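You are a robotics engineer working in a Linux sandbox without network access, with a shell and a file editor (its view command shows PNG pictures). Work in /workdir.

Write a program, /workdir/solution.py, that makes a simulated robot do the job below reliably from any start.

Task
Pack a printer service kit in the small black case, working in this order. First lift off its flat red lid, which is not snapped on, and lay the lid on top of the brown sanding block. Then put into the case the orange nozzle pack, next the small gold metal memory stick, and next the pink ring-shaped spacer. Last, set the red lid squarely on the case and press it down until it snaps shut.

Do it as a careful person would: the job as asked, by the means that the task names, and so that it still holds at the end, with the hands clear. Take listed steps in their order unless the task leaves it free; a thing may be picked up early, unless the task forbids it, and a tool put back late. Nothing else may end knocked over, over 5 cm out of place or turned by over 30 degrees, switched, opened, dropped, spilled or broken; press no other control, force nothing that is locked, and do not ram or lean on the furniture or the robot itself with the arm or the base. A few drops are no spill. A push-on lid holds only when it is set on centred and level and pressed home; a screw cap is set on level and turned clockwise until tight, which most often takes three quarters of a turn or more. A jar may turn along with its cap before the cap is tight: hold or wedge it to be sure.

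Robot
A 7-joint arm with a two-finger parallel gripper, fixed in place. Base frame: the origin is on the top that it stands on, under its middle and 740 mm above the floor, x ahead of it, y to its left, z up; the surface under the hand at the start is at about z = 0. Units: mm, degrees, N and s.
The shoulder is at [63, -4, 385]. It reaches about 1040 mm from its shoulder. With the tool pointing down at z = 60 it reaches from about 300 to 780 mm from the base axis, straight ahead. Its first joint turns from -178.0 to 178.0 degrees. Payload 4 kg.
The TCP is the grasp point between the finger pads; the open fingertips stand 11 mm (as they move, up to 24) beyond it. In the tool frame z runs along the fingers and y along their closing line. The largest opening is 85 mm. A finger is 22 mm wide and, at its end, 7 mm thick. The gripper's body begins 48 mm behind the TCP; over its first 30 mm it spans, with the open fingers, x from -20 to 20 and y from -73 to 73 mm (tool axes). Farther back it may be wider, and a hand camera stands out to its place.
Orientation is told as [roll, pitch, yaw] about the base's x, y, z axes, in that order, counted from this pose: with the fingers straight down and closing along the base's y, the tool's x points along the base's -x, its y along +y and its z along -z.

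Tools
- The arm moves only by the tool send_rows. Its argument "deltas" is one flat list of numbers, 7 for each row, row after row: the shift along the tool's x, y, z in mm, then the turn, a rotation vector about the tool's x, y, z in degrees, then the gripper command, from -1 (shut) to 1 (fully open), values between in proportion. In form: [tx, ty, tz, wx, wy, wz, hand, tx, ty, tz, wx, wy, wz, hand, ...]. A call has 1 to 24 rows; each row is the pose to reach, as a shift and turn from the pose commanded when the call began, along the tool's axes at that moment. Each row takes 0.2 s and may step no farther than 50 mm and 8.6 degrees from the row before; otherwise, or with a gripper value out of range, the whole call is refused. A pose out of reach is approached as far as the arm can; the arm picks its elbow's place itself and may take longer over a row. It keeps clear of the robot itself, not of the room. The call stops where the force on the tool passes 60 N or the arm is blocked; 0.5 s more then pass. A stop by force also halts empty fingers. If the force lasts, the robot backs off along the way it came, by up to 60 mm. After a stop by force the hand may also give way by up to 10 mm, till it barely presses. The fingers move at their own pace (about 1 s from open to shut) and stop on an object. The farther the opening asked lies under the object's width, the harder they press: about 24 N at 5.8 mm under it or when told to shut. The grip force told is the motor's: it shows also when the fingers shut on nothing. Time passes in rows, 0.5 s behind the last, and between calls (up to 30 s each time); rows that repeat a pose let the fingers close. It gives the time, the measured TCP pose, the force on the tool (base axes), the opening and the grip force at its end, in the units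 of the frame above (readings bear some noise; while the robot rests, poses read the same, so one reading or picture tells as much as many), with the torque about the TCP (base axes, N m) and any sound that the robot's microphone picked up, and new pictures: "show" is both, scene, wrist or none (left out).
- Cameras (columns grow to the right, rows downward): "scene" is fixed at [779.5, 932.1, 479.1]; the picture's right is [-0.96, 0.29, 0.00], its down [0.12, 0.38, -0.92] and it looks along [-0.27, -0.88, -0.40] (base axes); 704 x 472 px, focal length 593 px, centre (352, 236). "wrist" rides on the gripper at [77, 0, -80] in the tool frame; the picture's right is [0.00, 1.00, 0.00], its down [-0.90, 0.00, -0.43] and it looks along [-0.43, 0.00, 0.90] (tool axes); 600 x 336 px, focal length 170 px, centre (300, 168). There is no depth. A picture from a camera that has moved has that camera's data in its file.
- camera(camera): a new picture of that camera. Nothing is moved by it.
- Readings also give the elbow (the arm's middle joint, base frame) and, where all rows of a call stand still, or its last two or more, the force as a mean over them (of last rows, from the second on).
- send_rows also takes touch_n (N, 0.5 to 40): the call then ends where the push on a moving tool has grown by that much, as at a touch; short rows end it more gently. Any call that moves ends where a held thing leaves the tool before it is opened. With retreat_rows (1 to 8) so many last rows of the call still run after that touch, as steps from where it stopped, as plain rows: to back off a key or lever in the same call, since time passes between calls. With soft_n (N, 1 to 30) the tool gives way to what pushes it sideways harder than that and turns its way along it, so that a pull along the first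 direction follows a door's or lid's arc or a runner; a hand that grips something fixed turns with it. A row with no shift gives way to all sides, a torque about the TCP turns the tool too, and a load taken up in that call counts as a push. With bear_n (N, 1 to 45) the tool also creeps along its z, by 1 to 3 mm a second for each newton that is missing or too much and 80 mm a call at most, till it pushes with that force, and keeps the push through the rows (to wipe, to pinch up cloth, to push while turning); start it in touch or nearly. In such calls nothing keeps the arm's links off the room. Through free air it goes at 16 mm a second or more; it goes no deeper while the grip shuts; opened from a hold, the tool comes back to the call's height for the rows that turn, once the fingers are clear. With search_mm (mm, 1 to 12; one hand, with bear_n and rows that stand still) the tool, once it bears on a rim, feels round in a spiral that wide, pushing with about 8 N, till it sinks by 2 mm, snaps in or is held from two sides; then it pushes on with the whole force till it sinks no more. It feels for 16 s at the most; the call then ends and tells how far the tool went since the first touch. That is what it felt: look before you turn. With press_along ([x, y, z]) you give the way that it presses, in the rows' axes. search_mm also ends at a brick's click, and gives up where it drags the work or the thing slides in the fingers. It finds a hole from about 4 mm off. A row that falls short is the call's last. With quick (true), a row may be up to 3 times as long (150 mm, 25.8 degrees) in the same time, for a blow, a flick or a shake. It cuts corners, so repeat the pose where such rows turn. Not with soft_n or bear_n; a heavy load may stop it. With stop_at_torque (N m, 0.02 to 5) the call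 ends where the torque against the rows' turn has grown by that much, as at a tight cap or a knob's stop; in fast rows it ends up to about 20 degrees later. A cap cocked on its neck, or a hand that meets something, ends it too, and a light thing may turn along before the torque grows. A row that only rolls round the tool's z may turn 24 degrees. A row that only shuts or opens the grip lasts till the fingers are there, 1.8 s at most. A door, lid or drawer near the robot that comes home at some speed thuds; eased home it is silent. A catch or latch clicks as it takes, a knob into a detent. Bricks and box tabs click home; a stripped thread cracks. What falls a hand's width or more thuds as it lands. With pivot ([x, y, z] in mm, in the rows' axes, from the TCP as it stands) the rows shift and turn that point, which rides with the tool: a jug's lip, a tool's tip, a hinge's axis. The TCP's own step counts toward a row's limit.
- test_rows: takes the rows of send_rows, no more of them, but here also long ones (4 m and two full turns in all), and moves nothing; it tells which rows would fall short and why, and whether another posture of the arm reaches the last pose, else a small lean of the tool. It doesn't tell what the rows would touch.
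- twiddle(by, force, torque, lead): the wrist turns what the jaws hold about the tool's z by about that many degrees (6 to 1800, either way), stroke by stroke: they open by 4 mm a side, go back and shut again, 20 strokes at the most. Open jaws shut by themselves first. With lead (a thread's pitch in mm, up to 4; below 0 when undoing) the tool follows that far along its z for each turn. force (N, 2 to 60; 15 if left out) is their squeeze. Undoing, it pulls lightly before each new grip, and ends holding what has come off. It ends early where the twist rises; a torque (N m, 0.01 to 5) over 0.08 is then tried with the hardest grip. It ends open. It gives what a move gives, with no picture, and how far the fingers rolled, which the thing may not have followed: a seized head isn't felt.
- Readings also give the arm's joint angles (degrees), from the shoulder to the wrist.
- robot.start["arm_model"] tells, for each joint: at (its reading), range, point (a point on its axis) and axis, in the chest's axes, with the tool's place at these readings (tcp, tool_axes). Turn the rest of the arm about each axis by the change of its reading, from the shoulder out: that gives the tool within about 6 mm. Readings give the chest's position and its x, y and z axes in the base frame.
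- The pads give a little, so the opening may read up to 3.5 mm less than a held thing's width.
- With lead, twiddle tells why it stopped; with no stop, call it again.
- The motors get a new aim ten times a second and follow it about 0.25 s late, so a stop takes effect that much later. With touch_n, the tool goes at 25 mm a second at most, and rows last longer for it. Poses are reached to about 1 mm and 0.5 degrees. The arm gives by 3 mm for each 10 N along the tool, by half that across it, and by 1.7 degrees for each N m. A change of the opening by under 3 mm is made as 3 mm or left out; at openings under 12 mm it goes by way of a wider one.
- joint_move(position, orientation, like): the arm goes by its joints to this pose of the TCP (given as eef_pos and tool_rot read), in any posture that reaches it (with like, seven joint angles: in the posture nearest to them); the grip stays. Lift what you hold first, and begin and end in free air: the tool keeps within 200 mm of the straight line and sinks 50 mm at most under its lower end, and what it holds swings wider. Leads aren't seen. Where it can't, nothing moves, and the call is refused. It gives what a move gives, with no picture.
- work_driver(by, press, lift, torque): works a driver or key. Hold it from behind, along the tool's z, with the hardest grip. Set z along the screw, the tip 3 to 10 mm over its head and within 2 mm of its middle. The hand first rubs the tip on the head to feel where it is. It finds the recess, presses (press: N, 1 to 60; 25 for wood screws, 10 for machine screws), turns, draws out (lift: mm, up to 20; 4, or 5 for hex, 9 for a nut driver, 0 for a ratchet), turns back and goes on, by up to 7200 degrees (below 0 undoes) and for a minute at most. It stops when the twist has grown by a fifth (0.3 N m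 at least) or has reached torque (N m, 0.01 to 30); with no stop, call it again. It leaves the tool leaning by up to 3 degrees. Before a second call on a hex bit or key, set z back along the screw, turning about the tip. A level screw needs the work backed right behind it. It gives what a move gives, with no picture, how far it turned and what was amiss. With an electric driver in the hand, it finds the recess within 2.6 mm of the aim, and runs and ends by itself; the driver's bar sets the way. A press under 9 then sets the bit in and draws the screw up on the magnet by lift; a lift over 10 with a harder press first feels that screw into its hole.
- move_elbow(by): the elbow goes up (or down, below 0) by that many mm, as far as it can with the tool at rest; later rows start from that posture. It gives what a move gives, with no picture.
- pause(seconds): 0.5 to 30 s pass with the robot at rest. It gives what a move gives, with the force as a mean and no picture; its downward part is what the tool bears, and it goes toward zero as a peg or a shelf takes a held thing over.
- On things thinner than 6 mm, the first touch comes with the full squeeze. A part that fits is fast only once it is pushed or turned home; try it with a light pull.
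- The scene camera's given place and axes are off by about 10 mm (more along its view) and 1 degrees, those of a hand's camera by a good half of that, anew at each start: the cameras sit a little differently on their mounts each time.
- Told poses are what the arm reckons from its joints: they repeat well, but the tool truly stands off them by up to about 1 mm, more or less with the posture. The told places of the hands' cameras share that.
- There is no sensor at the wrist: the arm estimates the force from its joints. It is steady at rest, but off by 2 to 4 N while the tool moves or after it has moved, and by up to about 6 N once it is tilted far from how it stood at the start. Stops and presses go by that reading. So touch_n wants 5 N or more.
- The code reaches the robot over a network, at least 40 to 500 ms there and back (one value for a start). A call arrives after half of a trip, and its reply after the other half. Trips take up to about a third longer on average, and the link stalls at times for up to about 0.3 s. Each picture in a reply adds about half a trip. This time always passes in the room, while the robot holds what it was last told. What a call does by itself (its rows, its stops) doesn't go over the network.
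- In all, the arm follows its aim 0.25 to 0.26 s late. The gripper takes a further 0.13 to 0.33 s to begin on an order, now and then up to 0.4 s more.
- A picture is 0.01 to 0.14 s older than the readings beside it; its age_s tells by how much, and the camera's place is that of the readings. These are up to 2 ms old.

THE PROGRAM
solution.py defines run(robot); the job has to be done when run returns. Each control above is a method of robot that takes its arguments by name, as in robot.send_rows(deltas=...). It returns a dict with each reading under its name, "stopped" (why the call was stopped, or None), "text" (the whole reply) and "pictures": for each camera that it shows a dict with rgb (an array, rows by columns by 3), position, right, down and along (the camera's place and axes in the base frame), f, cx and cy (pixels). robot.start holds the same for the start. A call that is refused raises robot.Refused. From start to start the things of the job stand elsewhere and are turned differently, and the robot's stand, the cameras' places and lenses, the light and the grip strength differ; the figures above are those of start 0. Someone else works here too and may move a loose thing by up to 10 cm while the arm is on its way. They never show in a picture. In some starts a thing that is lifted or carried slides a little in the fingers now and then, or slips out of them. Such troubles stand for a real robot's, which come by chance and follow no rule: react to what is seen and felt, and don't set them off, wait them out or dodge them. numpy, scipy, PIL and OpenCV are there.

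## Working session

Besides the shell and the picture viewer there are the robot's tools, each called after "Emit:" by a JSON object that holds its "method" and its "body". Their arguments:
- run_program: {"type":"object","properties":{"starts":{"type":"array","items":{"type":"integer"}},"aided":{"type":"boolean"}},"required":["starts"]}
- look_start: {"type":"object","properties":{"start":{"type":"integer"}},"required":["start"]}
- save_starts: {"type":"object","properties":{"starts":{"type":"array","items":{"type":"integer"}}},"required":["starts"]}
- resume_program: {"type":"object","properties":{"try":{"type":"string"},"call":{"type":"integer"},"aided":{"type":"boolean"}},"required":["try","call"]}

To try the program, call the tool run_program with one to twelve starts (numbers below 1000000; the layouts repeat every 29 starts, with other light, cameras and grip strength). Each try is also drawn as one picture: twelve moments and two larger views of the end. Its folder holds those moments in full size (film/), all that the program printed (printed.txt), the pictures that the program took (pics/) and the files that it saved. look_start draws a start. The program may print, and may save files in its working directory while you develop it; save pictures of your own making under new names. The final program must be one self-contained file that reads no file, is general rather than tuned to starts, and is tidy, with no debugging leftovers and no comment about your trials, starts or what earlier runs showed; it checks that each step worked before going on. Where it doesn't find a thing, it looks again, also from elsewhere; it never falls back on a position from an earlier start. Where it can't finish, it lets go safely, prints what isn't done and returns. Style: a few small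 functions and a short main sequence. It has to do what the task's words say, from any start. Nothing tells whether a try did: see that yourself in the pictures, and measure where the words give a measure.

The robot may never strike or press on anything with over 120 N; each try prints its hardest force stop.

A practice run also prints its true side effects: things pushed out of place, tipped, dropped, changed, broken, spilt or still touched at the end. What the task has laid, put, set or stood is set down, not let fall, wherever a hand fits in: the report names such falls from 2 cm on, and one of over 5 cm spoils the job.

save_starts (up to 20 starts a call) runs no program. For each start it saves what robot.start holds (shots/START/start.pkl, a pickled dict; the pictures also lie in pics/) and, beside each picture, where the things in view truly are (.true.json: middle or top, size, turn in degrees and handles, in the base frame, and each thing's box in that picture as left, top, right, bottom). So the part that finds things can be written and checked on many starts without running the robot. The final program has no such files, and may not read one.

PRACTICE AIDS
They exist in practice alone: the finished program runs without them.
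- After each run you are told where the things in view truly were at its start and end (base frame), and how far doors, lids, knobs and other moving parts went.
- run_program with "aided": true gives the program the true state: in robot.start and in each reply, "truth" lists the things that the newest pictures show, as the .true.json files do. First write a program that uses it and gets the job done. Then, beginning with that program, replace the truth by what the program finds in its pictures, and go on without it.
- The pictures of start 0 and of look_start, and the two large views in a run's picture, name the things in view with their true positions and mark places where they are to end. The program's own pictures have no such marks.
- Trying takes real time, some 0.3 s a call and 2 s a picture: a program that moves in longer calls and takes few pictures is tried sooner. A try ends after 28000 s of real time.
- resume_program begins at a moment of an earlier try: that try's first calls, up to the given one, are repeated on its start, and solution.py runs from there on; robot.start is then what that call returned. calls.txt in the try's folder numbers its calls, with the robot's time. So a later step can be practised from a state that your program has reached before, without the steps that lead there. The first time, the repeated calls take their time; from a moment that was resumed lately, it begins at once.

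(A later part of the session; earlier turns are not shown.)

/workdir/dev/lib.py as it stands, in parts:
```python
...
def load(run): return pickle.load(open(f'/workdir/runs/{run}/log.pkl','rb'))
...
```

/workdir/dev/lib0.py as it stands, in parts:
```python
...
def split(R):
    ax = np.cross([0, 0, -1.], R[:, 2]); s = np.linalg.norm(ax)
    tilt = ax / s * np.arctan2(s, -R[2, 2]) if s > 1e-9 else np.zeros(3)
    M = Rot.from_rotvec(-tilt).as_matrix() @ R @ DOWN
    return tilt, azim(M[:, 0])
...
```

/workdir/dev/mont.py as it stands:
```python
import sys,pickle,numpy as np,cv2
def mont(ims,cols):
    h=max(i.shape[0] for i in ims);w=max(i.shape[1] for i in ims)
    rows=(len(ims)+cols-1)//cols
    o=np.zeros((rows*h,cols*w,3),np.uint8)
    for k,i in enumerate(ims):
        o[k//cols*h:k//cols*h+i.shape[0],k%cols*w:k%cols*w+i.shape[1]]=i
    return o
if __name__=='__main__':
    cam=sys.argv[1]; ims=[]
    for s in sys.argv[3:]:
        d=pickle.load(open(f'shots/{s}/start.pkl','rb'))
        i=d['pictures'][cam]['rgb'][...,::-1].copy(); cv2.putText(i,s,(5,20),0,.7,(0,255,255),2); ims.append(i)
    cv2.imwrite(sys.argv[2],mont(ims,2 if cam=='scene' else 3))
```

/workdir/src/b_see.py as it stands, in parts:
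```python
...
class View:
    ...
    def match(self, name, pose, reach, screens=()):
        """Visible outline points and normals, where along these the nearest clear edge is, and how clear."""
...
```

```bash
cd /workdir && cat src/c_bench.py src/d_plan.py
```

```text
# ---------------------------------------------------------------- keeping track of the things

class Bench:
    """Looks for the things and remembers where they were last seen."""

    def __init__(self, arm):
        self.arm = arm
        self.start = arm.tool
        self.mount = np.eye(4)                  # how the hand camera stands off its told place
        self.poses = {}
        self.tried = []                         # grips that were used before
        self.bumps = 0                          # how often the fingers have met something since the last good grip
        self.taken = set()                      # things that the hand has been at

    def look(self):
        hand = moved(self.arm.tool, hand_boxes(self.arm.opening)[:7], 1)
        self.view = View(self.arm.robot.camera(camera="wrist")["pictures"]["wrist"], self.mount, hand)

    def middle(self):
        """A place on the open part of the bench: among the known things, or else where the hand began."""
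        return np.mean(list(self.poses.values()) or [self.start], 0)[:2, 3]

    def obstacles(self, *left_out):
        return [part for name, pose in self.poses.items() if name not in left_out for part in solid(name, pose)]

    def screens(self, name):
        """The boxes that may hide the thing."""
        load = self.arm.load
        if load and load[0] != name:
            return self.obstacles(name, load[0]) + moved(self.arm.tool, solid(*load), 3)
        return self.obstacles(name)

    def supports(self, name, place=None):
        """The known things that this one could lie on, at that place or anywhere."""
        known = [other for other in list(SIZE)[:list(SIZE).index(name)] if other in self.poses]
        return [other for other in known if place is None
                or (np.abs(apply(inv(self.poses[other]), place[:3])) < np.array(SIZE[other]) / 2)[:2].all()]

    def under(self, name):
        return self.supports(name, self.poses[name][:, 3])

    def beside(self, name, pose):
        """The boxes that stand higher than the thing's underside, when it lies so."""
        return [part for part in self.obstacles(name) if highest(*part) > lowest(pose, SIZE[name]) + 3]

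    def floors(self, name, place=None):
        """The heights that the thing could lie at."""
        if "case" not in self.poses and name == "lid":
            return {RIM + 1}
        supports = self.supports(name, place)
        heights = {round(highest(self.poses[other], SIZE[other])) for other in supports if other != "case"}
        if "case" in supports:
            heights |= set(IN_OR_ON_CASE.get(name, ()))
        return heights | ({0} if place is None or not supports else set())

    def sightings(self, name, near, reach):
        """Fits for the patches of the thing's colours that the newest picture shows within reach of a pose."""
        stances = STANCES.get(name, []) if name in self.taken else []
        for z, stance in product(self.floors(name), [(0, 0, 0), *stances]):
            pose = resting(name, turn(*stance), z)
            for place in patches(self.view, name, min(highest(pose, SIZE[name]), z + 55)):
                if z in self.floors(name, place) and norm(place[:2] - near[:2, 3]) < reach:
                    found = scan(self.view, name, shift(*place[:2]) @ pose, shift(*place), 0.35 * SIZE[name][0],
                                 range(0, 360, 10))
                    yield settle(self.view, name, found, self.screens(name))

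    def around(self, image, place, reach):
        """What an image that fits the newest picture shows for the visible points of the table round a place."""
        points = np.array([(place[0] + x, place[1] + y, 0) for x, y in product(np.linspace(-reach, reach, 13), repeat=2)])
        return sample(image, self.view.project(points))[self.view.sees(points, self.obstacles())]

    def openness(self, name, place):
        """1 where a thing of the job may well lie, down to 0 among the clutter that lines the bench."""
        bare = self.around(self.view.masks["bare"], place, 120)
        return 1 if self.supports(name, place) else min(1, 2 * bare.sum() / max(len(bare), 30))

    def look_from(self, swing, reach, roll, lean):
        self.arm.travel(turn(z=bearing(self.middle()) + swing) @ shift(reach, 0, 250) @ pointing_down(roll, lean))
        self.look()

    def free_spots(self):
        """The barest places on the table, near and far, each with a cost for what lies round it."""
        self.look_from(*LOOKOUTS[0])
        areas = np.float32(cv2.connectedComponents(self.view.masks["bare"].astype(np.uint8))[1])
        counts = np.bincount(self.around(areas, self.middle(), 150).astype(int), minlength=2)
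        table = np.float32(areas == 1 + counts[1:].argmax())        # the floor beyond its edge is bare too
        for reach in range(460, 701, 60):
            spots = [turn(z=bearing(self.middle()) + swing) @ shift(reach) for swing in range(-36, 37, 3)]
            costs = [sum((169 - self.around(table, spot[:, 3], size).sum()) * weight
                         for size, weight in ((50, 1), (80, 0.3), (130, 0.04))) for spot in spots]
            yield spots[np.argmin(costs)], min(costs)

    def best_fit(self, name, near):
        """The thing in the newest picture, at that pose or not far from it."""
        fit = settle(self.view, name, near, self.screens(name))
        if fit.score > CERTAIN:
            return fit
        return max([fit, *self.sightings(name, near, 170)], key=lambda other: other.score + 0.1 * (other is fit))

    def remember(self, name, pose):
        """Note a new pose, and take along what lies on the thing."""
        if name in self.poses and name in ("case", "block"):
            pose = pose @ turn(z=0 if pose[:, 0] @ self.poses[name][:, 0] > 0 else 180)
            for other in [other for other in self.poses if name in self.under(other)]:
                self.poses[other] = pose @ inv(self.poses[name]) @ self.poses[other]
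        if name == "pack" and "case" in self.supports(name, pose[:, 3]) and highest(pose, SIZE[name]) < 40:
            pose = lying_flat(name, pose, FLOOR)        # its sides are too dark in there for a fit to tell the tilt
        self.poses[name] = pose

    def spot(self, name):
        """True if the newest picture shows the thing, at or near its last place."""
        fit = self.best_fit(name, self.poses[name])
        if fit.score > SURE:
            self.remember(name, fit.pose)
        return fit.score > SURE

    def viewpoint(self, place, distance, roll=0):
        """A tool pose that points at the place from the open part of the bench, and past the load."""
        tilt = turn(*tilt_to(place - (*self.middle(), 700)))
        poses = [shift(*place) @ tilt @ pointing_down(bearing(place) + roll * share, lean)
                 @ shift(y=100 * bool(self.arm.load), z=-distance) for lean in (0, 15, -15, 30) for share in (1, 0)]
        return next((pose for pose in poses if strain(self.arm.above(pose)) < np.inf), None)

    def confirm(self, name, pose, roll):
        """Go and see from nearer and nearer whether the thing is there."""
        for distance, needed in ((230, LIKELY), (120, SURE)):
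            viewpoint = self.viewpoint(pose[:3, 3], distance, roll)
            if viewpoint is None:
                return False
            self.arm.travel(viewpoint)
            self.look()
            fit = self.best_fit(name, pose)
            if fit.score < needed or fit.score * self.openness(name, fit.pose[:, 3]) < LIKELY:
                return False
            pose = fit.pose
        self.remember(name, pose)
        return True

    def find(self, name):
        """Search the bench from more and more sides, following the best leads; True if the thing was found."""
        leads, doubted = [Fit(self.poses[name], CERTAIN)] if name in self.poses else [], []
        if name in self.taken:
            leads.append(Fit(resting(name, self.poses["case"], FLOOR), SURE))

        def doubts(lead):
            return sum(norm((place - lead.pose)[:2, 3]) < 60 for place in doubted)

        for number, lookout in enumerate([None] + LOOKOUTS):
            if lookout:
                self.look_from(*lookout)
            else:
                self.look()
            leads += [Fit(fit.pose, fit.score * self.openness(name, fit.pose[:, 3]))
                      for fit in self.sightings(name, self.view.camera, 480)]
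            for _ in range(2):
                lead = max(leads, key=lambda lead: lead.score - 0.2 * doubts(lead), default=None)
                if lead and lead.score - 0.2 * doubts(lead) > (SURE if number < 4 else LIKELY):
                    if self.confirm(name, lead.pose, roll=(0, 80, -80)[doubts(lead) % 3]):
                        return True
                    doubted.append(lead.pose)
        return False

    def locate(self, name):
        """Bring the thing's pose up to date; False if it wasn't where the newest picture was expected to show it."""
        last = self.poses.get(name)
        if last is not None and self.spot(name) and norm((self.poses[name] - last)[:3, 3]) < 20:
            return True
        if not self.find(name):
            raise GiveUp(f"the {name} can't be found")
        return last is not None and norm((self.poses[name] - last)[:3, 3]) < 20

    def check_load(self):
        """See whether the held thing has slid or turned between the fingers."""
        (name, held), tool = self.arm.load, self.arm.tool
        pads = tool @ shift(z=fingertip(self.arm.opening) - 6) @ turn(x=90)
        fit = refine(self.view, name, tool @ held, pads, HELD)
        if fit.score < CERTAIN and name in ("lid", "pack"):
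            slid = refine(self.view, name, scan(self.view, name, tool @ held, pads, 10, range(-40, 41, 4)), pads, HELD)
            fit = slid if slid.score > fit.score + 0.1 else fit
        if fit.score > SURE:
            self.arm.load = name, inv(tool) @ fit.pose

    def calibrate(self):
        """Work out how the hand camera really sits, from the lid as seen from several sides."""
        self.locate("lid")
        place, shots = self.poses["lid"][:3, 3], []
        for roll, lean, distance in ((0, 25, 190), (100, 0, 130), (-100, 0, 130), (0, -10, 150), (0, 0, 70)):
            tool = shift(*place) @ pointing_down(bearing(place) + roll, lean) @ shift(z=-distance)
            if strain(tool) < np.inf:
                self.arm.travel(tool)
                self.look()
                lid = self.best_fit("lid", self.poses["lid"]).pose
                lid = lid @ turn(z=0 if lid[:, 0] @ self.poses["lid"][:, 0] > 0 else 180)
                lid = refine(self.view, "lid", lid, shift(*place), FREE).pose
                shots.append((self.view, self.view.match("lid", lid, 1.5)))
        if not shots:
            raise GiveUp("the lid is out of reach")
        lid, play = shift(*place[:2], RIM + 7) @ turn(z=bearing(lid[:, 0])), np.r_[8, 8, 8, 1, 1, 1, FLAT]

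        def misfits(numbers):
            mount, change = nudge((numbers * play)[:6]), nudge((numbers * play)[6:])
            return np.concatenate([view.misfit(matches, lid @ change, mount) for view, matches in shots] + [numbers])

        result = least_squares(misfits, np.zeros(12), loss="soft_l1", f_scale=0.4)
        if np.percentile(np.abs(result.fun), 90) > 1.5:
            raise Retry("the views of the lid don't agree")
        self.mount = self.mount @ nudge((result.x * play)[:6])
        self.poses["lid"] = lid @ nudge((result.x * play)[6:])
        self.poses["case"] = resting("case", self.poses["lid"], 0)


# ---------------------------------------------------------------- choosing grips and places

@dataclass
class Grip:
    thing: np.ndarray       # the thing's pose, its axes named to suit the grip
    tool: np.ndarray
    width: float            # between the fingers when they hold it
    opening: float          # to come down with
    cost: float


def grips_at(thing, tips, width, cost):
    """A wide and a narrow grip that end with the middle of the fingertips at that pose."""
    tool = tips @ shift(z=-fingertip(width))
    return [Grip(thing, tool, width, min(OPEN, width + 20), cost), Grip(thing, tool, width, min(OPEN, width + 8), cost + 1)]


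def plain_grips(name, pose, headings, leans, offsets=(0,)):
    """Grips from above: across the thing at headings 0 and 180, else along it. Offsets are shares of its size."""
    frame, (*sides, height) = upright(name, pose)
    for heading, lean, offset in product(headings, leans, offsets):
        lengthwise, slope = heading % 180 == 90, np.sin(np.radians(lean))
        length, width = sides[::-1] if lengthwise else sides
        tip = shift(offset * length + 8 * slope, 0, max(1, height - 13) - height / 2 + 11 * abs(slope))
        if width < OPEN:
            yield from grips_at(pose, frame @ turn(z=heading) @ tip @ pointing_down(0, lean), width,
                                2 * lengthwise + 5 * abs(offset) + abs(lean) / 25)


def tail_grips(pack):
    """Grips on the pack's tail that leave the fingertips just over the rim when its nose is on the case's floor."""
    length, width, height = SIZE["pack"]
    pitch = np.radians(PACK_PITCH)
    for yaw, lean, heading in product((0, 180), (50, 42, 34, 26, 18, 10, 0), (0, 180)):
        slope, thing = np.radians(lean), pack @ turn(z=yaw)
        up = 2.5 + 22 * np.sin(slope)           # the fingertips' front corner, from the pack's underside
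        back = (RIM + 1.5 - FLOOR - up * np.cos(pitch)) / np.sin(pitch)
        tip = shift(length / 2 - back - 11 * np.cos(slope), 0, up - 11 * np.sin(slope) - height / 2)
        yield from grips_at(thing, thing @ tip @ pointing_down(heading, -lean if heading else lean), width,
                            abs(lean - 42) / 12)


def packing_grips(name, pose):
    """The grips that suit the job; there are none on a pack or stick that stands on edge."""
    if name == "spacer":
        yaws = bearing(pose[:, 2]) + np.array([90, 0]) if upended(pose) else range(0, 180, 20)
        return [grip for yaw in yaws
                for grip in plain_grips(name, shift(*pose[:3, 3]) @ turn(z=yaw), (0, 180), (0, -12, 12, 24, 36))]
    if upended(pose):
        return []
    if name == "pack":
        return tail_grips(pose)
    leans = (0, -8, 8, -16, 16, 28) if name == "lid" else (0, -15, 15, -26, 26)
    return plain_grips(name, pose, (0, 180), leans, (0, -0.2, 0.2))


def any_grips(name, pose):
    """Grips from all sides; the more the hand leans, the nearer to its end it takes the thing."""
    return [grip for lean in range(-60, 61, 10)
            for grip in plain_grips(name, pose, range(0, 360, 90), [lean], [-lean / 200])]


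def places_for(bench, name, support):
    """Poses in which the thing may be set down, each with a cost."""
    length, _, height = SIZE[name]
    if support == "block":
        spots = [(shift(x, y) @ turn(z=yaw), np.hypot(x, y) / 5 + yaw % 180 / 60)
                 for x, y, yaw in product((0, -12, 12), (0, -7, 7, -14, 14), (0, 90, 180, 270))]
        levels = [SIZE["block"][2]]
    elif name == "lid":
        spots, levels = [(turn(z=yaw), 0) for yaw in (0, 180)], [RIM]
    elif name == "pack":                        # its nose so far forward that it has room to settle flat
        pitch = np.radians(PACK_PITCH)
        x = SIZE["case"][0] / 2 - WALL - 4 - (length * np.cos(pitch) + height * np.sin(pitch)) / 2
        spots, levels = [(turn(z=yaw) @ shift(x) @ turn(y=PACK_PITCH), 0) for yaw in (0, 180)], [FLOOR]
    else:                                       # on either half of the pack, or else on what lies there
        spots = [(shift(x, y) @ turn(z=yaw), (20 - abs(x)) / 5 + abs(y) / 5) for x, y, yaw
                 in product((-20, -17, 17, 20), (0, -5, 5, -10, 10), range(0, 360, 180 if name == "stick" else 90))]
        levels = [FLOOR + SIZE["pack"][2] + extra for extra in (0, 6, 12)]
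    return [(resting(name, bench.poses[support] @ spot, z), cost + 2 * (z - levels[0]))
            for (spot, cost), z in product(spots, levels)]


def crowding(boxes, others):
    room = gap(boxes, others) if others else np.inf
    return np.inf if room < -2 else max(0, 4 - room) ** 2 / 3 + 20 * (room < 1)


def hand_cost(bench, tool, opening, others, margin=0):
    """How near the hand comes to the table and to other things.

    A hand that leans far brings the arm down, which is safe only over the open bench and away from the base.
    """
    hand, wrist = moved(tool, hand_boxes(opening), margin), apply(tool, np.array([0, 0, -HAND]))
    heights = [lowest(*part) + margin for part in hand[4:]]
    if min(heights) < 15:
        return np.inf
    astray = max(0, abs(wrap(bearing(wrist) - bearing(bench.middle()))) - 25) + max(0, 340 - norm(wrist[:2])) / 4
    return (max(0, norm(tilt_to(tool[:3, 2])) - 35) * astray / 50 + max(0, 50 - min(heights[3:])) / 10
            + crowding(hand, others))


def taking_cost(bench, name, grip):
    """How well the open hand fits in round the thing, and the fingers close on nothing else."""
    beside = bench.beside(name, grip.thing)
    repeats = sum(close(grip.tool, old.tool, 8, 15) and grip.opening == old.opening for old in bench.tried)
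    return (grip.cost + strain(grip.tool) + strain(shift(z=CLEAR) @ grip.tool) + 2 * repeats
            + hand_cost(bench, grip.tool, grip.opening, beside, margin=1 + min(4, 2 * bench.bumps))
            + crowding(moved(grip.tool, hand_boxes(grip.width)[:4]), beside))


def best_place(bench, name, places, held, width, turning=0):
    """Cost, tool pose and resulting pose for the best way to set down a thing that is held so.

    Any way for which the hand has to turn from how it stands costs turning more.
    """
    best = np.inf, None, None
    for place, cost in sorted(places, key=lambda option: option[1]):
        if cost >= best[0]:
            break
        z, beside = lowest(place, SIZE[name]), bench.beside(name, place)
        options = [(place, cost)]
        if name in ("stick", "spacer"):         # these may also be set down on an edge, with the tool upright
            tilt = tilt_to((place @ inv(held))[:3, 2])
            tipped = shift(*place[:3, 3]) @ turn(*-tilt) @ shift(*-place[:3, 3]) @ place
            options.append((resting(name, tipped, z), cost + 0.2 + (norm(tilt) / 12) ** 2))
        for thing, total in options:
            tool = thing @ inv(held)
            total += strain(tool) + strain(shift(z=60) @ tool) + turning * (not close(tool, bench.arm.tool, np.inf, 30))
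            if total < best[0]:
                total += hand_cost(bench, tool, width + 5.5, beside) + crowding(solid(name, thing), beside)
            if total < best[0]:
                best = total, tool, lying_flat(name, place, z)
    return best


def best_grip(bench, name, grips, places):
    """The grip that best allows both taking the thing and setting it down; None if there is none."""
    best, known = (np.inf, None), {}
    costs = [(taking_cost(bench, name, grip) - 0.7 * close(grip.tool, bench.arm.tool, 130, 12), grip) for grip in grips]
    for cost, grip in sorted(costs, key=lambda option: option[0]):
        if cost >= best[0]:
            break
        held = inv(grip.tool) @ grip.thing
        key = tuple(held.round(1).flat)
        if key not in known:
            known[key] = best_place(bench, name, places, held, grip.width)[0]
        if cost + known[key] < best[0]:
            best = cost + known[key], grip
    return best[1]


def best_press(bench, name):
    """The best tool pose that has the shut fingertips on the middle of the thing's top."""
    frame, size = upright(name, bench.poses[name])
    top = shift(*apply(frame, size * (0, 0, 0.5))) @ turn(z=bearing(frame[:, 0]))
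    tools = [top @ pointing_down(heading, lean) @ shift(z=-fingertip(0))
             for lean in (0, -10, 10, 25) for heading in range(0, 360, 90)]
    return min(tools, key=lambda tool: strain(tool) + 100 * (1 + tool[2, 2]) - close(tool, bench.arm.tool, 130, 45)
               + hand_cost(bench, tool, 0, bench.beside(name, bench.poses[name])))
```

```bash
cd /workdir && grep -l REFUSED runs/*/events.txt | while read f; do echo "$f: $(grep -c REFUSED $f) $(grep REFUSED $f | head -1 | cut -c1-150)"; done; echo; grep -l "near the robot" runs/*/events.txt; cat dev/debug.py; ls runs/032_start45 runs/032_start45/film
```

```text
runs/013_start0/events.txt: 1 160 REFUSED joint_move it found no way there; nothing moved
runs/015_start18/events.txt: 5 124 REFUSED joint_move it found no way there; nothing moved [ 50.  57.  -0.  89. -88. -25.  56.] [ 46.  49.   0.  92. -42.  14.  39.]
runs/021_start1/events.txt: 1 111 REFUSED joint_move it found no way there; nothing moved [101.  36.   0. 135. -98. -40.   7.] [116.  61.   0. 141. -76. -69. -24.]
runs/021_start10/events.txt: 1 112 REFUSED joint_move it found no way there; nothing moved [  96.   34.   -1.  119. -112.  -16.   33.] [ 101.   34.    0.  124. -115.  -34.   31.]
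runs/021_start6/events.txt: 1 135 REFUSED joint_move it found no way there; nothing moved [ 98.  31.   2. 115.  -1.  27.   2.] [102.  31.   0. 113.  14.  41.   8.]
runs/022_start6/events.txt: 2 224 REFUSED joint_move it found no way there; nothing moved [ 58.  40.   0. 111. 106. -22. -25.] [ 58.  40.   0. 111.  71.  -9.  21.]
runs/027_start101/events.txt: 2 6 REFUSED joint_move it found no way there; nothing moved [ 82.  22.   0. 110.   2.  38. -10.] [ 83.  20.   0. 122.  18.  13. -27.]
runs/027_start126/events.txt: 1 175 REFUSED joint_move it found no way there; nothing moved [ 37.  34.   1. 123.  82.  15. -88.] [ 24.  32.   0. 124.  24.   1. -11.]
runs/032_start45/events.txt: 5 0 REFUSED joint_move it found no way there; nothing moved [83. 23. -6. 89.  2. 68. 91.] [ 88.  23.   0. 108.   2.  39. -10.]

runs/032_start45/events.txt


import pickle, traceback, time as _time
NAMES={'fuse case lid':'lid','fuse case':'case','sanding block':'block','nozzle pack':'pack','metal memory stick':'stick','pink printed spacer':'spacer'}
LOG=[]; EV=[]; ST={'t':0,'truth':{}}
def say(*a, show=True):
    s=f"{ST['t']:.0f} "+' '.join(str(x) for x in a); EV.append(s)
    if show: print(s)
class Guard:
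    def __init__(s, robot, budget):
        s.robot, s.budget, s.start, s.Refused = robot, budget, robot.start, robot.Refused
    def __getattr__(s, name):
        def call(**kw):
            s.budget -= 1
            if s.budget < 0: raise SystemError('call budget')
            try: r = getattr(s.robot, name)(**kw)
            except s.Refused as e: say('REFUSED', name, str(e)[:150], np.round(ST['arm'].joints), np.round(kw.get('like', 0))); raise
            ST['t'] = r.get('time', ST['t'])
            if name != 'camera': EV.append(f"{ST['t']:.0f} #{900-s.budget} {name} {r['eef_pos']} {np.round(r['joint angles']).astype(int).tolist()} w{r['grip_width']}/{r['grasp_force']} F{r['ft_force']} {r['stopped']} {r.get('heard')}")
            if r.get('heard') and 'snap' not in str(r['heard']): say('heard', r['heard'])
            if 'out of reach' in r['text']: say('reach', r['text'].split('out of reach')[1][:80], r['joint angles'])
            if name == 'camera':
                seen = {NAMES[t['name']]: t for t in r.get('truth', []) if t['name'] in NAMES}; ST['truth'].update(seen); arm = ST['arm']; b = ST['bench']
                LOG.append(dict(tag=kw['camera'], t=ST['t'], pic=r['pictures'][kw['camera']], tool=arm.tool.copy(), opening=arm.opening, load=arm.load, seen=seen, truth=dict(ST['truth']), poses=dict(b.poses), mount=b.mount))
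                EV.append(f"pic {len(LOG)-1} {kw['camera']}")
            return r
        return call
def wrapfn(owner, name, after):
    f = getattr(owner, name) if not isinstance(owner, dict) else owner[name]
    def g(*a, **k):
        r = f(*a, **k); after(r, *a, **k); return r
    if isinstance(owner, dict): owner[name] = g
    else: setattr(owner, name, g)
def err(name, pose):
    t = LOG[-1]['seen'].get(name)
    return (pose[:3, 3] - t['centre']).round(1).tolist() if t else pose[:3, 3].round().tolist()
wrapfn(Bench, '__init__', lambda r, b, arm: ST.update(bench=b, arm=arm))
wrapfn(Bench, 'best_fit', lambda f, b, n, near: say('fit', n, round(f.score, 2), err(n, f.pose), 'moved', round(norm((f.pose - near)[:3, 3])), show=False))
wrapfn(Bench, 'confirm', lambda ok, b, n, p, roll: say('confirm', n, p[:3, 3].round(), ok, 'pic', len(LOG) - 1, show=not ok))
wrapfn(Bench, 'spot', lambda ok, b, n: ok or say('not spotted', n, 'pic', len(LOG) - 1, show=False))
wrapfn(Bench, 'calibrate', lambda r, b: say('mount', b.mount[:3, 3].round(1), show=False))
wrapfn(Bench, 'check_load', lambda r, b: say('load', b.arm.load[0], b.arm.load[1][:3, 3].round(1), err(b.arm.load[0], b.arm.tool @ b.arm.load[1]), show=False))
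wrapfn(globals(), 'best_grip', lambda g, b, n, *a: say('grip', n, g and (g.width, g.opening, round(g.cost, 1), g.tool[:3, 3].round(), round(norm(tilt_to(g.tool[:3, 2])))), show=False))
_ri = Retry.__init__
def _init(s, *a): say('RETRY', *a); _ri(s, *a)
Retry.__init__ = _init
_run = run
def run(robot):
    t = _time.process_time()
    try: _run(Guard(robot, 900)); print('end', round(ST['t']), 'snapped', ST['arm'].snapped, 'cpu', round(_time.process_time() - t))
    except Exception: print(traceback.format_exc()[-700:])
    finally: pickle.dump(LOG, open('log.pkl', 'wb')); open('events.txt', 'w').write('\n'.join(EV))
wrapfn(globals(), 'lay_out', lambda ok, a, b, n, **k: say('LAID', n, ok, a.tool[:3, 3].round(), a.joints.round()))
wrapfn(globals(), 'drag', lambda p, a, b, n: say('DRAGGED', n))
runs/032_start45:
calls.txt
events.txt
film
film.png
log.pkl
pics
printed.txt
solution.py

runs/032_start45/film:
00_0s.png
01_22s.png
02_72s.png
03_99s.png
04_140s.png
05_176s.png
06_254s.png
07_318s.png
08_443s.png
09_547s.png
10_713s.png
11_763s.png
```

View /workdir/runs/032_start45/film.png

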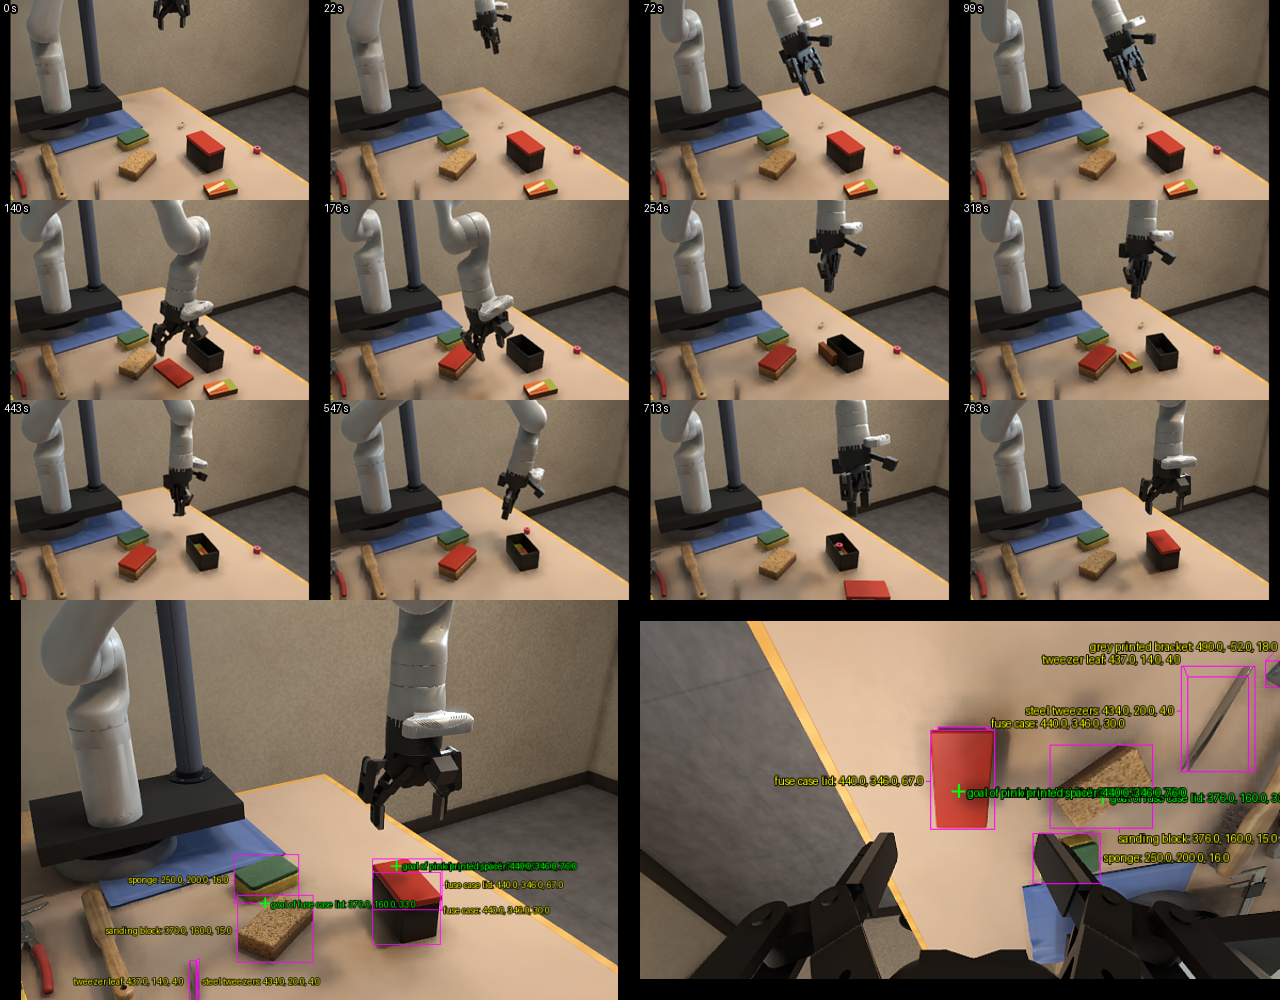

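```bash
cd /workdir && cat runs/032_start45/printed.txt | cut -c1-200; for s in 027_start103 028_start111 ; do head -3 runs/$s/events.txt 2>/dev/null | cut -c1-200; done; grep -h -m1 "#1 " runs/02[789]_*/events.txt | cut -c1-120; head -20 runs/027_start101/events.txt | cut -c1-200
```

```text
0 REFUSED joint_move it found no way there; nothing moved [83. 23. -6. 89.  2. 68. 91.] [ 88.  23.   0. 108.   2.  39. -10.]
5 RETRY the hand was stopped on its way
6 REFUSED joint_move it found no way there; nothing moved [81. 19. -6. 92.  0. 64. 50.] [ 88.  23.   0. 108.   2.  39. -10.]
10 RETRY the hand was stopped on its way up
11 REFUSED joint_move it found no way there; nothing moved [82. 18. -6. 97.  0. 58. 28.] [ 88.  23.   0. 108.   2.  39. -10.]
14 RETRY the hand was stopped on its way up
15 REFUSED joint_move it found no way there; nothing moved [82. 18. -6. 97.  0. 58. 26.] [ 88.  23.   0. 108.   2.  39. -10.]
18 RETRY the hand was stopped on its way up
19 REFUSED joint_move it found no way there; nothing moved [82. 18. -6. 97.  0. 58. 22.] [ 88.  23.   0. 108.   2.  39. -10.]
123 DROP lid [456. 284.  95.]
127 RETRY the lid slipped out
203 DROP pack [465. 271. 122.]
206 RETRY the pack slipped out
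248 RETRY the pack slipped out
309 DROP pack [422. 309. 132.]
310 heard thud
312 RETRY the pack slipped out
334 RETRY the fingers met something beside the pack
443 DROP stick [301. 352.  95.]
446 RETRY the stick slipped out
512 DROP spacer [359. 401.  97.]
515 RETRY the spacer slipped out
538 RETRY the fingers missed the spacer
554 RETRY the spacer has moved
701 LAID lid True [583. 318. 107.] [ 12.  67.   2. 112.  50. -66.  -2.]
701 RETRY the lid didn't snap shut
end 763 snapped True cpu 63
9 #1 joint_move [460.2, 12.3, 260.4] [0, 17, -2, 118, 1, 36, -1] w85.1/0.0 F[0.2, -0.8, 2.6] None None
pic 0 wrist
pic 1 wrist
6 #1 joint_move [177.5, 466.3, 259.6] [78, 26, 2, 103, 1, 41, -8] w85.2/0.1 F[0.1, 1.1, -0.6] None None
pic 0 wrist
pic 1 wrist
6 #1 joint_move [136.1, 439.8, 259.5] [82, 22, 0, 110, 2, 38, -10] w85.2/0.0 F[-1.2, 0.7, 0.3] None None
8 #1 joint_move [353.9, 367.7, 260.6] [52, 25, 0, 105, 1, 40, -6] w85.1/0.0 F[-1.0, -2.0, 1.0] None None
9 #1 joint_move [460.2, 12.3, 260.4] [0, 17, -2, 118, 1, 36, -1] w85.1/0.0 F[0.2, -0.8, 2.6] None None
6 #1 joint_move [210.8, 500.8, 260.0] [74, 30, 1, 95, 1, 45, -7] w85.1/0.0 F[0.2, -0.3, -1.9] None None
4 #1 joint_move [505.9, 23.1, 290.6] [2, 33, -3, 84, 3, 75, 170] w85.1/0.1 F[1.0, -0.6, 2.0] None None
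6 #1 joint_move [221.6, 491.1, 260.3] [73, 30, 1, 96, 0, 44, -6] w85.2/0.1 F[0.2, -0.4, 0.2] None None
3 #1 joint_move [473.6, 79.7, 272.9] [10, 30, -2, 93, 2, 66, 160] w85.1/0.1 F[1.0, 0.0, -0.5] None None
9 #1 joint_move [488.1, 5.1, 260.3] [-1, 20, -2, 113, 1, 37, -1] w85.3/0.1 F[-1.0, 3.2, -0.5] None None
7 #1 joint_move [267.4, 402.3, 260.1] [63, 23, -1, 108, 3, 39, -9] w85.1/0.1 F[-1.3, -1.7, 1.1] None None
8 #1 joint_move [540.7, 58.1, 260.1] [6, 26, -1, 102, 2, 41, -2] w85.0/0.1 F[-1.0, -0.9, -0.6] None None
6 #1 joint_move [180.9, -422.6, 260.5] [-74, 21, 1, 111, -3, 38, 11] w85.3/0.2 F[-1.0, 1.0, -1.0] None None
8 #1 joint_move [413.5, 296.5, 260.0] [40, 24, 0, 107, 1, 39, -6] w85.1/0.1 F[0.9, -1.4, -0.8] None None
6 #1 joint_move [177.5, 466.3, 259.6] [78, 26, 2, 103, 1, 41, -8] w85.2/0.1 F[0.1, 1.1, -0.6] None None
7 #1 joint_move [215.3, -486.1, 260.3] [-73, 29, 0, 98, -2, 43, 8] w85.3/0.1 F[-1.5, 1.3, -1.6] None None
8 #1 joint_move [398.9, 193.8, 259.5] [31, 16, 1, 119, 0, 35, -4] w85.1/0.1 F[-0.6, 0.9, -0.8] None None
4 #1 joint_move [456.8, 109.3, 316.3] [14, 27, -3, 90, 2, 74, 157] w85.1/0.0 F[0.6, 0.5, 0.5] None None
7 #1 joint_move [280.0, 352.2, 260.2] [60, 19, 1, 116, 2, 36, -8] w85.3/0.0 F[-0.8, -0.3, -0.8] None None
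7 #1 joint_move [303.9, 340.9, 260.3] [56, 19, 1, 114, 2, 37, -8] w85.1/0.1 F[-0.9, -0.8, 1.9] None None
8 #1 joint_move [441.8, 315.2, 260.5] [40, 28, 0, 100, 1, 42, -5] w85.3/0.0 F[1.4, -0.3, 0.3] None None
8 #1 joint_move [352.5, 277.2, 260.1] [46, 17, 2, 117, 1, 35, -7] w85.1/0.1 F[-0.6, 0.8, -0.6] None None
8 #1 joint_move [419.3, -322.6, 260.1] [-43, 26, 0, 103, -1, 41, 6] w85.1/0.1 F[-0.4, -1.5, -0.3] None None
8 #1 joint_move [520.4, 180.6, 260.2] [22, 28, 1, 100, 0, 42, -2] w85.3/0.1 F[2.0, -0.1, 1.2] None None
7 #1 joint_move [240.7, 392.5, 259.8] [66, 21, 0, 112, 2, 37, -10] w85.3/0.0 F[0.4, -0.2, 0.3] None None
6 #1 joint_move [166.3, 428.8, 260.2] [77, 22, 0, 110, 3, 38, -10] w85.2/0.0 F[1.9, -0.6, -2.3] None None
7 #1 joint_move [258.7, 478.0, 260.2] [68, 30, 0, 96, 2, 44, -8] w85.2/0.0 F[-0.8, -0.2, 0.0] None None
6 #1 joint_move [240.9, -487.7, 260.0] [-71, 30, 0, 96, -2, 44, 8] w85.2/0.0 F[3.0, -2.4, 0.0] None None
8 #1 joint_move [519.7, -159.8, 260.0] [-19, 26, 0, 102, -1, 41, 3] w85.0/0.0 F[1.9, -0.4, 0.1] None None
8 #1 joint_move [420.1, 114.4, 259.5] [16, 15, -2, 121, 2, 34, -5] w85.1/0.1 F[0.5, 0.3, 0.2] None None
8 #1 joint_move [308.3, 340.0, 260.4] [55, 19, 1, 114, 2, 37, -8] w85.2/0.1 F[-1.1, 1.1, 1.2] None None
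8 #1 joint_move [553.4, -88.9, 260.1] [-10, 28, 1, 99, -2, 43, 3] w85.3/0.1 F[-0.6, -0.6, -1.3] None None
6 #1 joint_move [136.1, 439.8, 259.5] [82, 22, 0, 110, 2, 38, -10] w85.2/0.0 F[-1.2, 0.7, 0.3] None None
pic 0 wrist
pic 1 wrist
6 REFUSED joint_move it found no way there; nothing moved [ 82.  22.   0. 110.   2.  38. -10.] [ 83.  20.   0. 122.  18.  13. -27.]
11 #5 send_rows [140.9, 458.9, 250.6] [76, 20, -8, 122, 28, 14, -36] w85.2/0.1 F[-2.9, -0.2, 0.0] None None
pic 2 wrist
11 REFUSED joint_move it found no way there; nothing moved [ 76.  20.  -8. 122.  28.  14. -36.] [ 82.  20.   0. 115.   0.  45.  -9.]
14 #8 send_rows [112.7, 362.4, 250.0] [64, 22, -23, 114, 12, 46, -21] w85.2/0.0 F[1.1, 0.0, 0.5] None None
pic 3 wrist
18 #10 joint_move [300.0, 272.0, 268.8] [70, 25, 0, 110, 30, 61, -61] w85.2/0.1 F[0.1, 0.7, 1.2] None None
pic 4 wrist
18 fit lid 0.94 [384.0, 184.0, 67.0] moved 12
20 #12 joint_move [343.0, 226.5, 171.6] [63, 36, 1, 119, 42, 43, -72] w85.2/0.0 F[-0.4, 0.1, 1.1] None None
pic 5 wrist
20 fit lid 0.76 [384.0, 184.0, 67.0] moved 0
20 confirm lid [377. 193.  67.] True pic 5
30 #14 joint_move [384.3, 184.3, 197.6] [28, 27, -2, 117, 2, 36, 94] w85.2/0.0 F[-1.5, 1.1, -0.9] None None
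pic 6 wrist
30 fit lid 0.98 [379.0, 191.0, 67.0] moved 9
42 #16 joint_move [383.9, 183.6, 196.7] [31, 26, 3, 118, -2, 36, -102] w85.2/0.0 F[-1.7, 0.8, 0.1] None None
```

```bash
cd /workdir && ls shots | tr '\n' ' '; ls shots/16 shots/16/pics; cat dev/lib.py | head -60; python3 - <<'E'
import pickle
s=pickle.load(open('shots/16/start.pkl','rb'))
print(s.keys()); print(s['arm_model']); print(s['text'])
E
```

```text
0 1 10 11 12 13 14 15 16 17 18 19 2 20 21 22 23 24 25 26 27 28 29 3 30 31 32 33 34 35 36 37 38 39 4 5 6 7 8 9 shots/16:
pics
start.pkl

shots/16/pics:
000_scene.json
000_scene.png
000_scene.true.json
000_wrist.json
000_wrist.png
000_wrist.true.json
import sys,time,pickle,json,glob,types,os
sys.path.insert(0,'/workdir/dev')
from mont import mont
exec(''.join(open(f'/workdir/src/{f}.py').read() for f in('a_head','b_see','c_bench','d_plan','e_job')))
cv2.setNumThreads(1)
NAMES={'fuse case lid':'lid','fuse case':'case','sanding block':'block','nozzle pack':'pack','metal memory stick':'stick','pink printed spacer':'spacer'}
def load(run): return pickle.load(open(f'/workdir/runs/{run}/log.pkl','rb'))
def tpose(t): return shift(*t['centre'])@turn(z=t.get('yaw',0))
def mkview(e,mount=None):
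    return View(e['pic'],e['mount'] if mount is None else mount,moved(e['tool'],hand_boxes(e['opening'])[:7],1))
def mkbench(e):
    arm=types.SimpleNamespace(tool=e['tool'],opening=e['opening'],load=e['load']); b=Bench(arm); b.poses=dict(e['poses']); b.mount=e['mount']; b.view=mkview(e); return b
def overlay(pic,v,name,pose,scr=(),S=300,text='',pad=10,marks=True):
    px=v.project(apply(pose,np.vstack(PARTS[name]))); c=(px.min(0)+px.max(0))/2; r=max(np.ptp(px,axis=0))/2+pad; k=S/2/r
    A=np.array([[k,0,S/2-c[0]*k],[0,k,S/2-c[1]*k]])
    im=cv2.warpAffine(pic['rgb'][...,::-1].copy(),A,(S,S),flags=cv2.INTER_CUBIC)
    if marks:
        p,n,d,w=v.match(name,pose,2,scr); q=v.project(apply(pose,p))
        for a,m,dd in zip(q,n,d):
            b=a+m*(dd-a@m)
            cv2.circle(im,tuple(((a-c)*k+S/2).astype(int)),1,(0,255,0),-1); cv2.circle(im,tuple(((b-c)*k+S/2).astype(int)),1,(255,0,255),-1)
    cv2.putText(im,text,(3,14),0,.42,(0,255,255),1)
    return im
dict_keys(['stopped', 'text', 'time', 'eef_pos', 'tool_rot', 'ft_force', 'torque', 'grip_width', 'grasp_force', 'joint angles', 'elbow', 'chest position', 'chest axes', 'pictures', 'arm_model'])
{'at': [35.08, 20.32, -9.38, 108.79, 4.22, 51.28, 133.48], 'range': [[-175.0, 175.0], [-126.0, 126.0], [-175.0, 175.0], [2.0, 145.0], [-175.0, 175.0], [-117.0, 117.0], [-175.0, 175.0]], 'point': [[60.0, 0.0, -128.3], [63.1, -4.4, 0.0], [126.6, 32.4, 197.3], [181.9, 79.0, 395.0], [289.4, 201.4, 264.7], [346.1, 261.4, 198.4], [345.9, 261.3, 30.9]], 'axis': [[0.0, 0.0, 1.0], [-0.5747, 0.8184, 0.0], [-0.2843, -0.1996, -0.9377], [-0.6921, 0.7195, 0.0566], [-0.5365, -0.5654, 0.6265], [-0.7258, 0.6879, -0.0007], [0.0003, 0.0014, 1.0]], 'slides': [False, False, False, False, False, False, False], 'tcp': [345.8, 261.1, -111.1], 'tool_axes':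 [[-1.0, -0.0002, 0.0003], [-0.0002, 1.0, -0.0014], [-0.0003, -0.0014, -1.0]]}
time: 0.0
eef_pos: [346.2, 261.1, 273.6]
tool_rot: [-0.1, 0.0, 0.0]
ft_force: [0.0, 0.0, 0.0]
torque: [0.0, 0.0, 0.0]
grip_width: 85.3
grasp_force: 0.1
joint angles: [35.1, 20.3, -9.4, 108.8, 4.2, 51.3, 133.5]
elbow: [182.0, 79.3, 780.1]
chest position: [0.0, -0.1, 384.7]
chest axes: [[1.0, -0.0004, 0.0], [0.0004, 1.0, 0.0], [0.0, 0.0, 1.0]]
```

```bash
cd /workdir && python3 - <<'E'
import pickle, numpy as np, cv2
ims=[]
for k in (16,14,1,6,0,10):
    s=pickle.load(open(f'shots/{k}/start.pkl','rb'))
    p=s['pictures']['scene']; im=p['rgb'][...,::-1].copy()
    print(k, np.round(p['position']), s['eef_pos'], s['joint angles'])
    def pr(P):
        d=np.array(P,float)-p['position']; z=d@p['along']
        return int(p['cx']+p['f']*(d@p['right'])/z), int(p['cy']+p['f']*(d@p['down'])/z)
    for xy,c in (((0,0),(0,255,0)),((60,0),(255,0,0)),((0,200),(0,0,255)),((-100,200),(0,255,255))):
        cv2.line(im,pr((*xy,0)),pr((*xy,500)),c,1)
    ims.append(cv2.resize(im,(620,416)))
cv2.imwrite('/tmp/o.png',np.vstack([np.hstack(ims[i:i+2]) for i in (0,2,4)]))
E
```

```text
16 [1474.  157.  521.] [346.2, 261.1, 273.6] [35.1, 20.3, -9.4, 108.8, 4.2, 51.3, 133.5]
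14 [1123.   60.  366.] [460.8, 289.8, 327.7] [27.9, 29.5, -12.5, 82.7, 6.6, 68.5, 138.6]
1 [-322.  470.  501.] [452.8, 82.7, 352.7] [-33.8, 31.8, -70.5, 96.8, 31.2, 73.9, 136.7]
6 [ 61. 886. 445.] [553.3, -15.2, 336.0] [-35.7, 43.1, -64.9, 81.0, 39.0, 79.9, 150.5]
0 [780. 932. 479.] [423.6, 339.7, 314.0] [36.0, 30.6, -11.0, 83.4, 6.0, 66.7, 132.0]
10 [1130.  286.  375.] [477.8, -16.7, 327.1] [-47.1, 40.3, -75.9, 96.7, 40.4, 75.8, 143.5]
```

View /tmp/o.png

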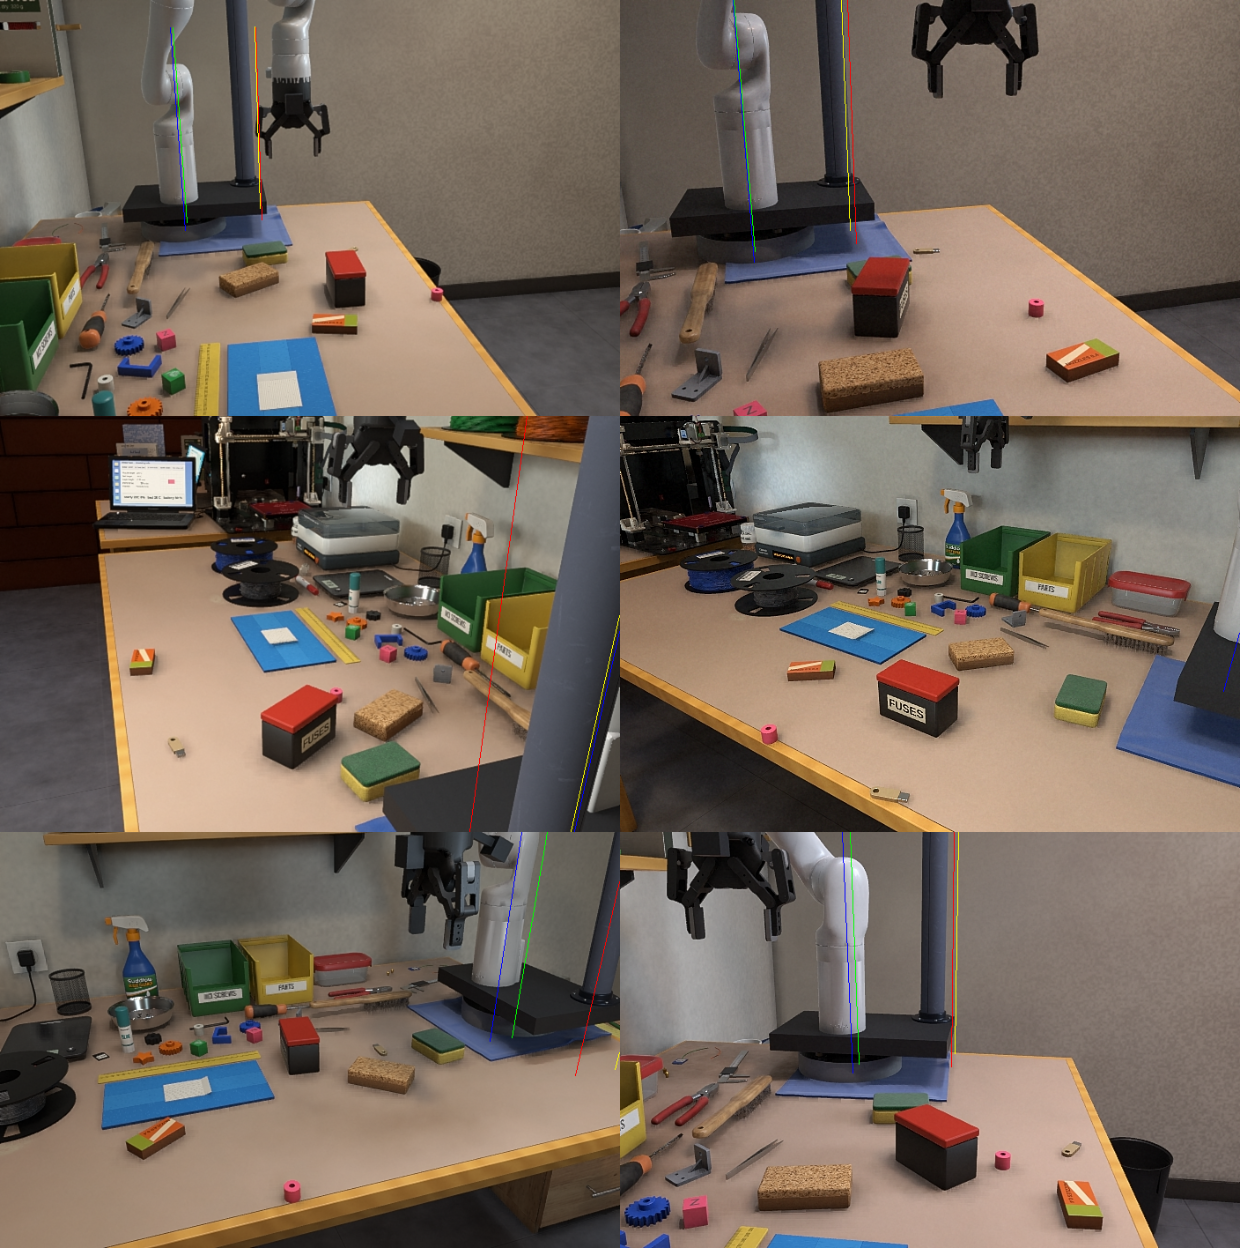

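```bash
cd /workdir && python3 - <<'E'
import glob,re,collections
ok=collections.defaultdict(list)
for f in glob.glob('runs/*/events.txt'):
    for l in open(f):
        m=re.match(r'\d+ #\d+ (\w+) \[(.*?)\] \[(.*?)\] w.*?F\[.*?\] (.*)',l)
        if m:
            j=[int(x) for x in m.group(3).split(',')]
            if j[0]>74: ok[j[1]].append((j[0],j[2],f.split('/')[1]))
for p in sorted(ok): print(p, sorted(ok[p])[-3:], len(ok[p]))
E
python3 - <<'E'
import pickle,json,glob,numpy as np
for k in range(40):
    s=pickle.load(open(f'/workdir/shots/{k}/start.pkl','rb'))
    print(k, round(np.degrees(np.arctan2(s['eef_pos'][1],s['eef_pos'][0]))), round(np.hypot(*s['eef_pos'][:2])), end=' | ')
E
```

```text
18 [(82, -6, '032_start45'), (82, -5, '032_start45'), (82, 1, '023_start55')] 9
19 [(76, 1, '027_start106'), (81, -6, '032_start45'), (81, -6, '032_start45')] 3
20 [(76, -8, '027_start101'), (77, 0, '027_start104'), (82, -5, '032_start45')] 3
22 [(77, 0, '029_start122'), (82, -6, '032_start45'), (82, 0, '027_start101')] 4
23 [(75, 0, '020_start17'), (76, 1, '019_start17'), (82, -8, '032_start45')] 3
26 [(78, 2, '028_start111')] 1
28 [(81, 2, '021_start1'), (85, -3, '021_start1')] 2
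29 [(82, 0, '021_start10'), (95, 1, '021_start1')] 2
30 [(84, 0, '021_start1')] 1
31 [(98, 2, '021_start6')] 1
32 [(93, 0, '021_start1')] 1
34 [(76, -1, '027_start101'), (76, -1, '032_start43'), (96, -1, '021_start10')] 5
35 [(75, -1, '032_start46'), (91, 0, '021_start10'), (92, 0, '021_start6')] 4
36 [(76, 0, '023_start72'), (90, 1, '023_start41'), (101, 0, '021_start1')] 14
37 [(76, 0, '032_start46'), (76, 0, '032_start46'), (85, -1, '021_start10')] 17
38 [(89, 0, '023_start41'), (89, 0, '023_start41'), (90, 0, '021_start6')] 20
39 [(89, 0, '023_start41')] 1
40 [(84, 0, '027_start104'), (84, 0, '027_start104'), (88, 1, '021_start6')] 5
42 [(78, -2, '019_start12')] 1
43 [(79, -1, '019_start12'), (79, -1, '019_start12'), (79, -1, '019_start12')] 4
45 [(82, 0, '030_start31')] 1
46 [(76, 1, '025_start2'), (77, -2, '019_start17'), (77, -1, '027_start104')] 6
47 [(78, -1, '013_start2'), (78, -1, '013_start2'), (82, 0, '021_start6')] 4
48 [(82, 0, '030_start31'), (82, 0, '030_start31'), (82, 0, '030_start31')] 10
49 [(77, -1, '032_start46'), (77, -1, '032_start46')] 2
50 [(78, -2, '013_start2')] 1
51 [(77, 0, '032_start43'), (89, 0, '023_start41'), (89, 0, '023_start41')] 27
52 [(75, 0, '022_start6'), (84, 0, '027_start104'), (85, 1, '027_start104')] 3
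54 [(78, -1, '013_start2'), (78, -1, '013_start2'), (80, 0, '019_start12')] 3
55 [(75, 0, '022_start6'), (80, 0, '019_start12')] 2
56 [(75, 0, '022_start6')] 1
57 [(77, -1, '032_start46'), (78, -1, '027_start104'), (78, -1, '027_start104')] 6
59 [(78, 1, '021_start6'), (78, 1, '021_start6'), (78, 1, '021_start6')] 3
60 [(75, 0, '022_start6'), (81, -1, '030_start31'), (81, -1, '030_start31')] 5
61 [(75, 0, '022_start6')] 1
62 [(79, 1, '021_start6')] 1
67 [(78, 1, '021_start6'), (79, 1, '021_start6')] 2
0 39 543 | 1 10 460 | 2 29 495 | 3 11 446 | 4 13 461 | 5 4 488 | 6 -2 554 | 7 36 525 | 8 -82 460 | 9 -15 483 | 10 -2 478 | 11 51 459 | 12 -11 544 | 13 -7 543 | 14 32 544 | 15 62 435 | 16 37 434 | 17 67 476 | 18 24 520 | 19 37 447 | 20 52 451 | 21 40 425 | 22 -9 538 | 23 23 549 | 24 62 460 | 25 -54 544 | 26 10 493 | 27 9 544 | 28 21 460 | 29 7 460 | 30 41 544 | 31 -1 479 | 32 -37 542 | 33 14 456 | 34 24 544 | 35 6 544 | 36 -15 543 | 37 -37 588 | 38 -16 568 | 39 32 544 | 
```

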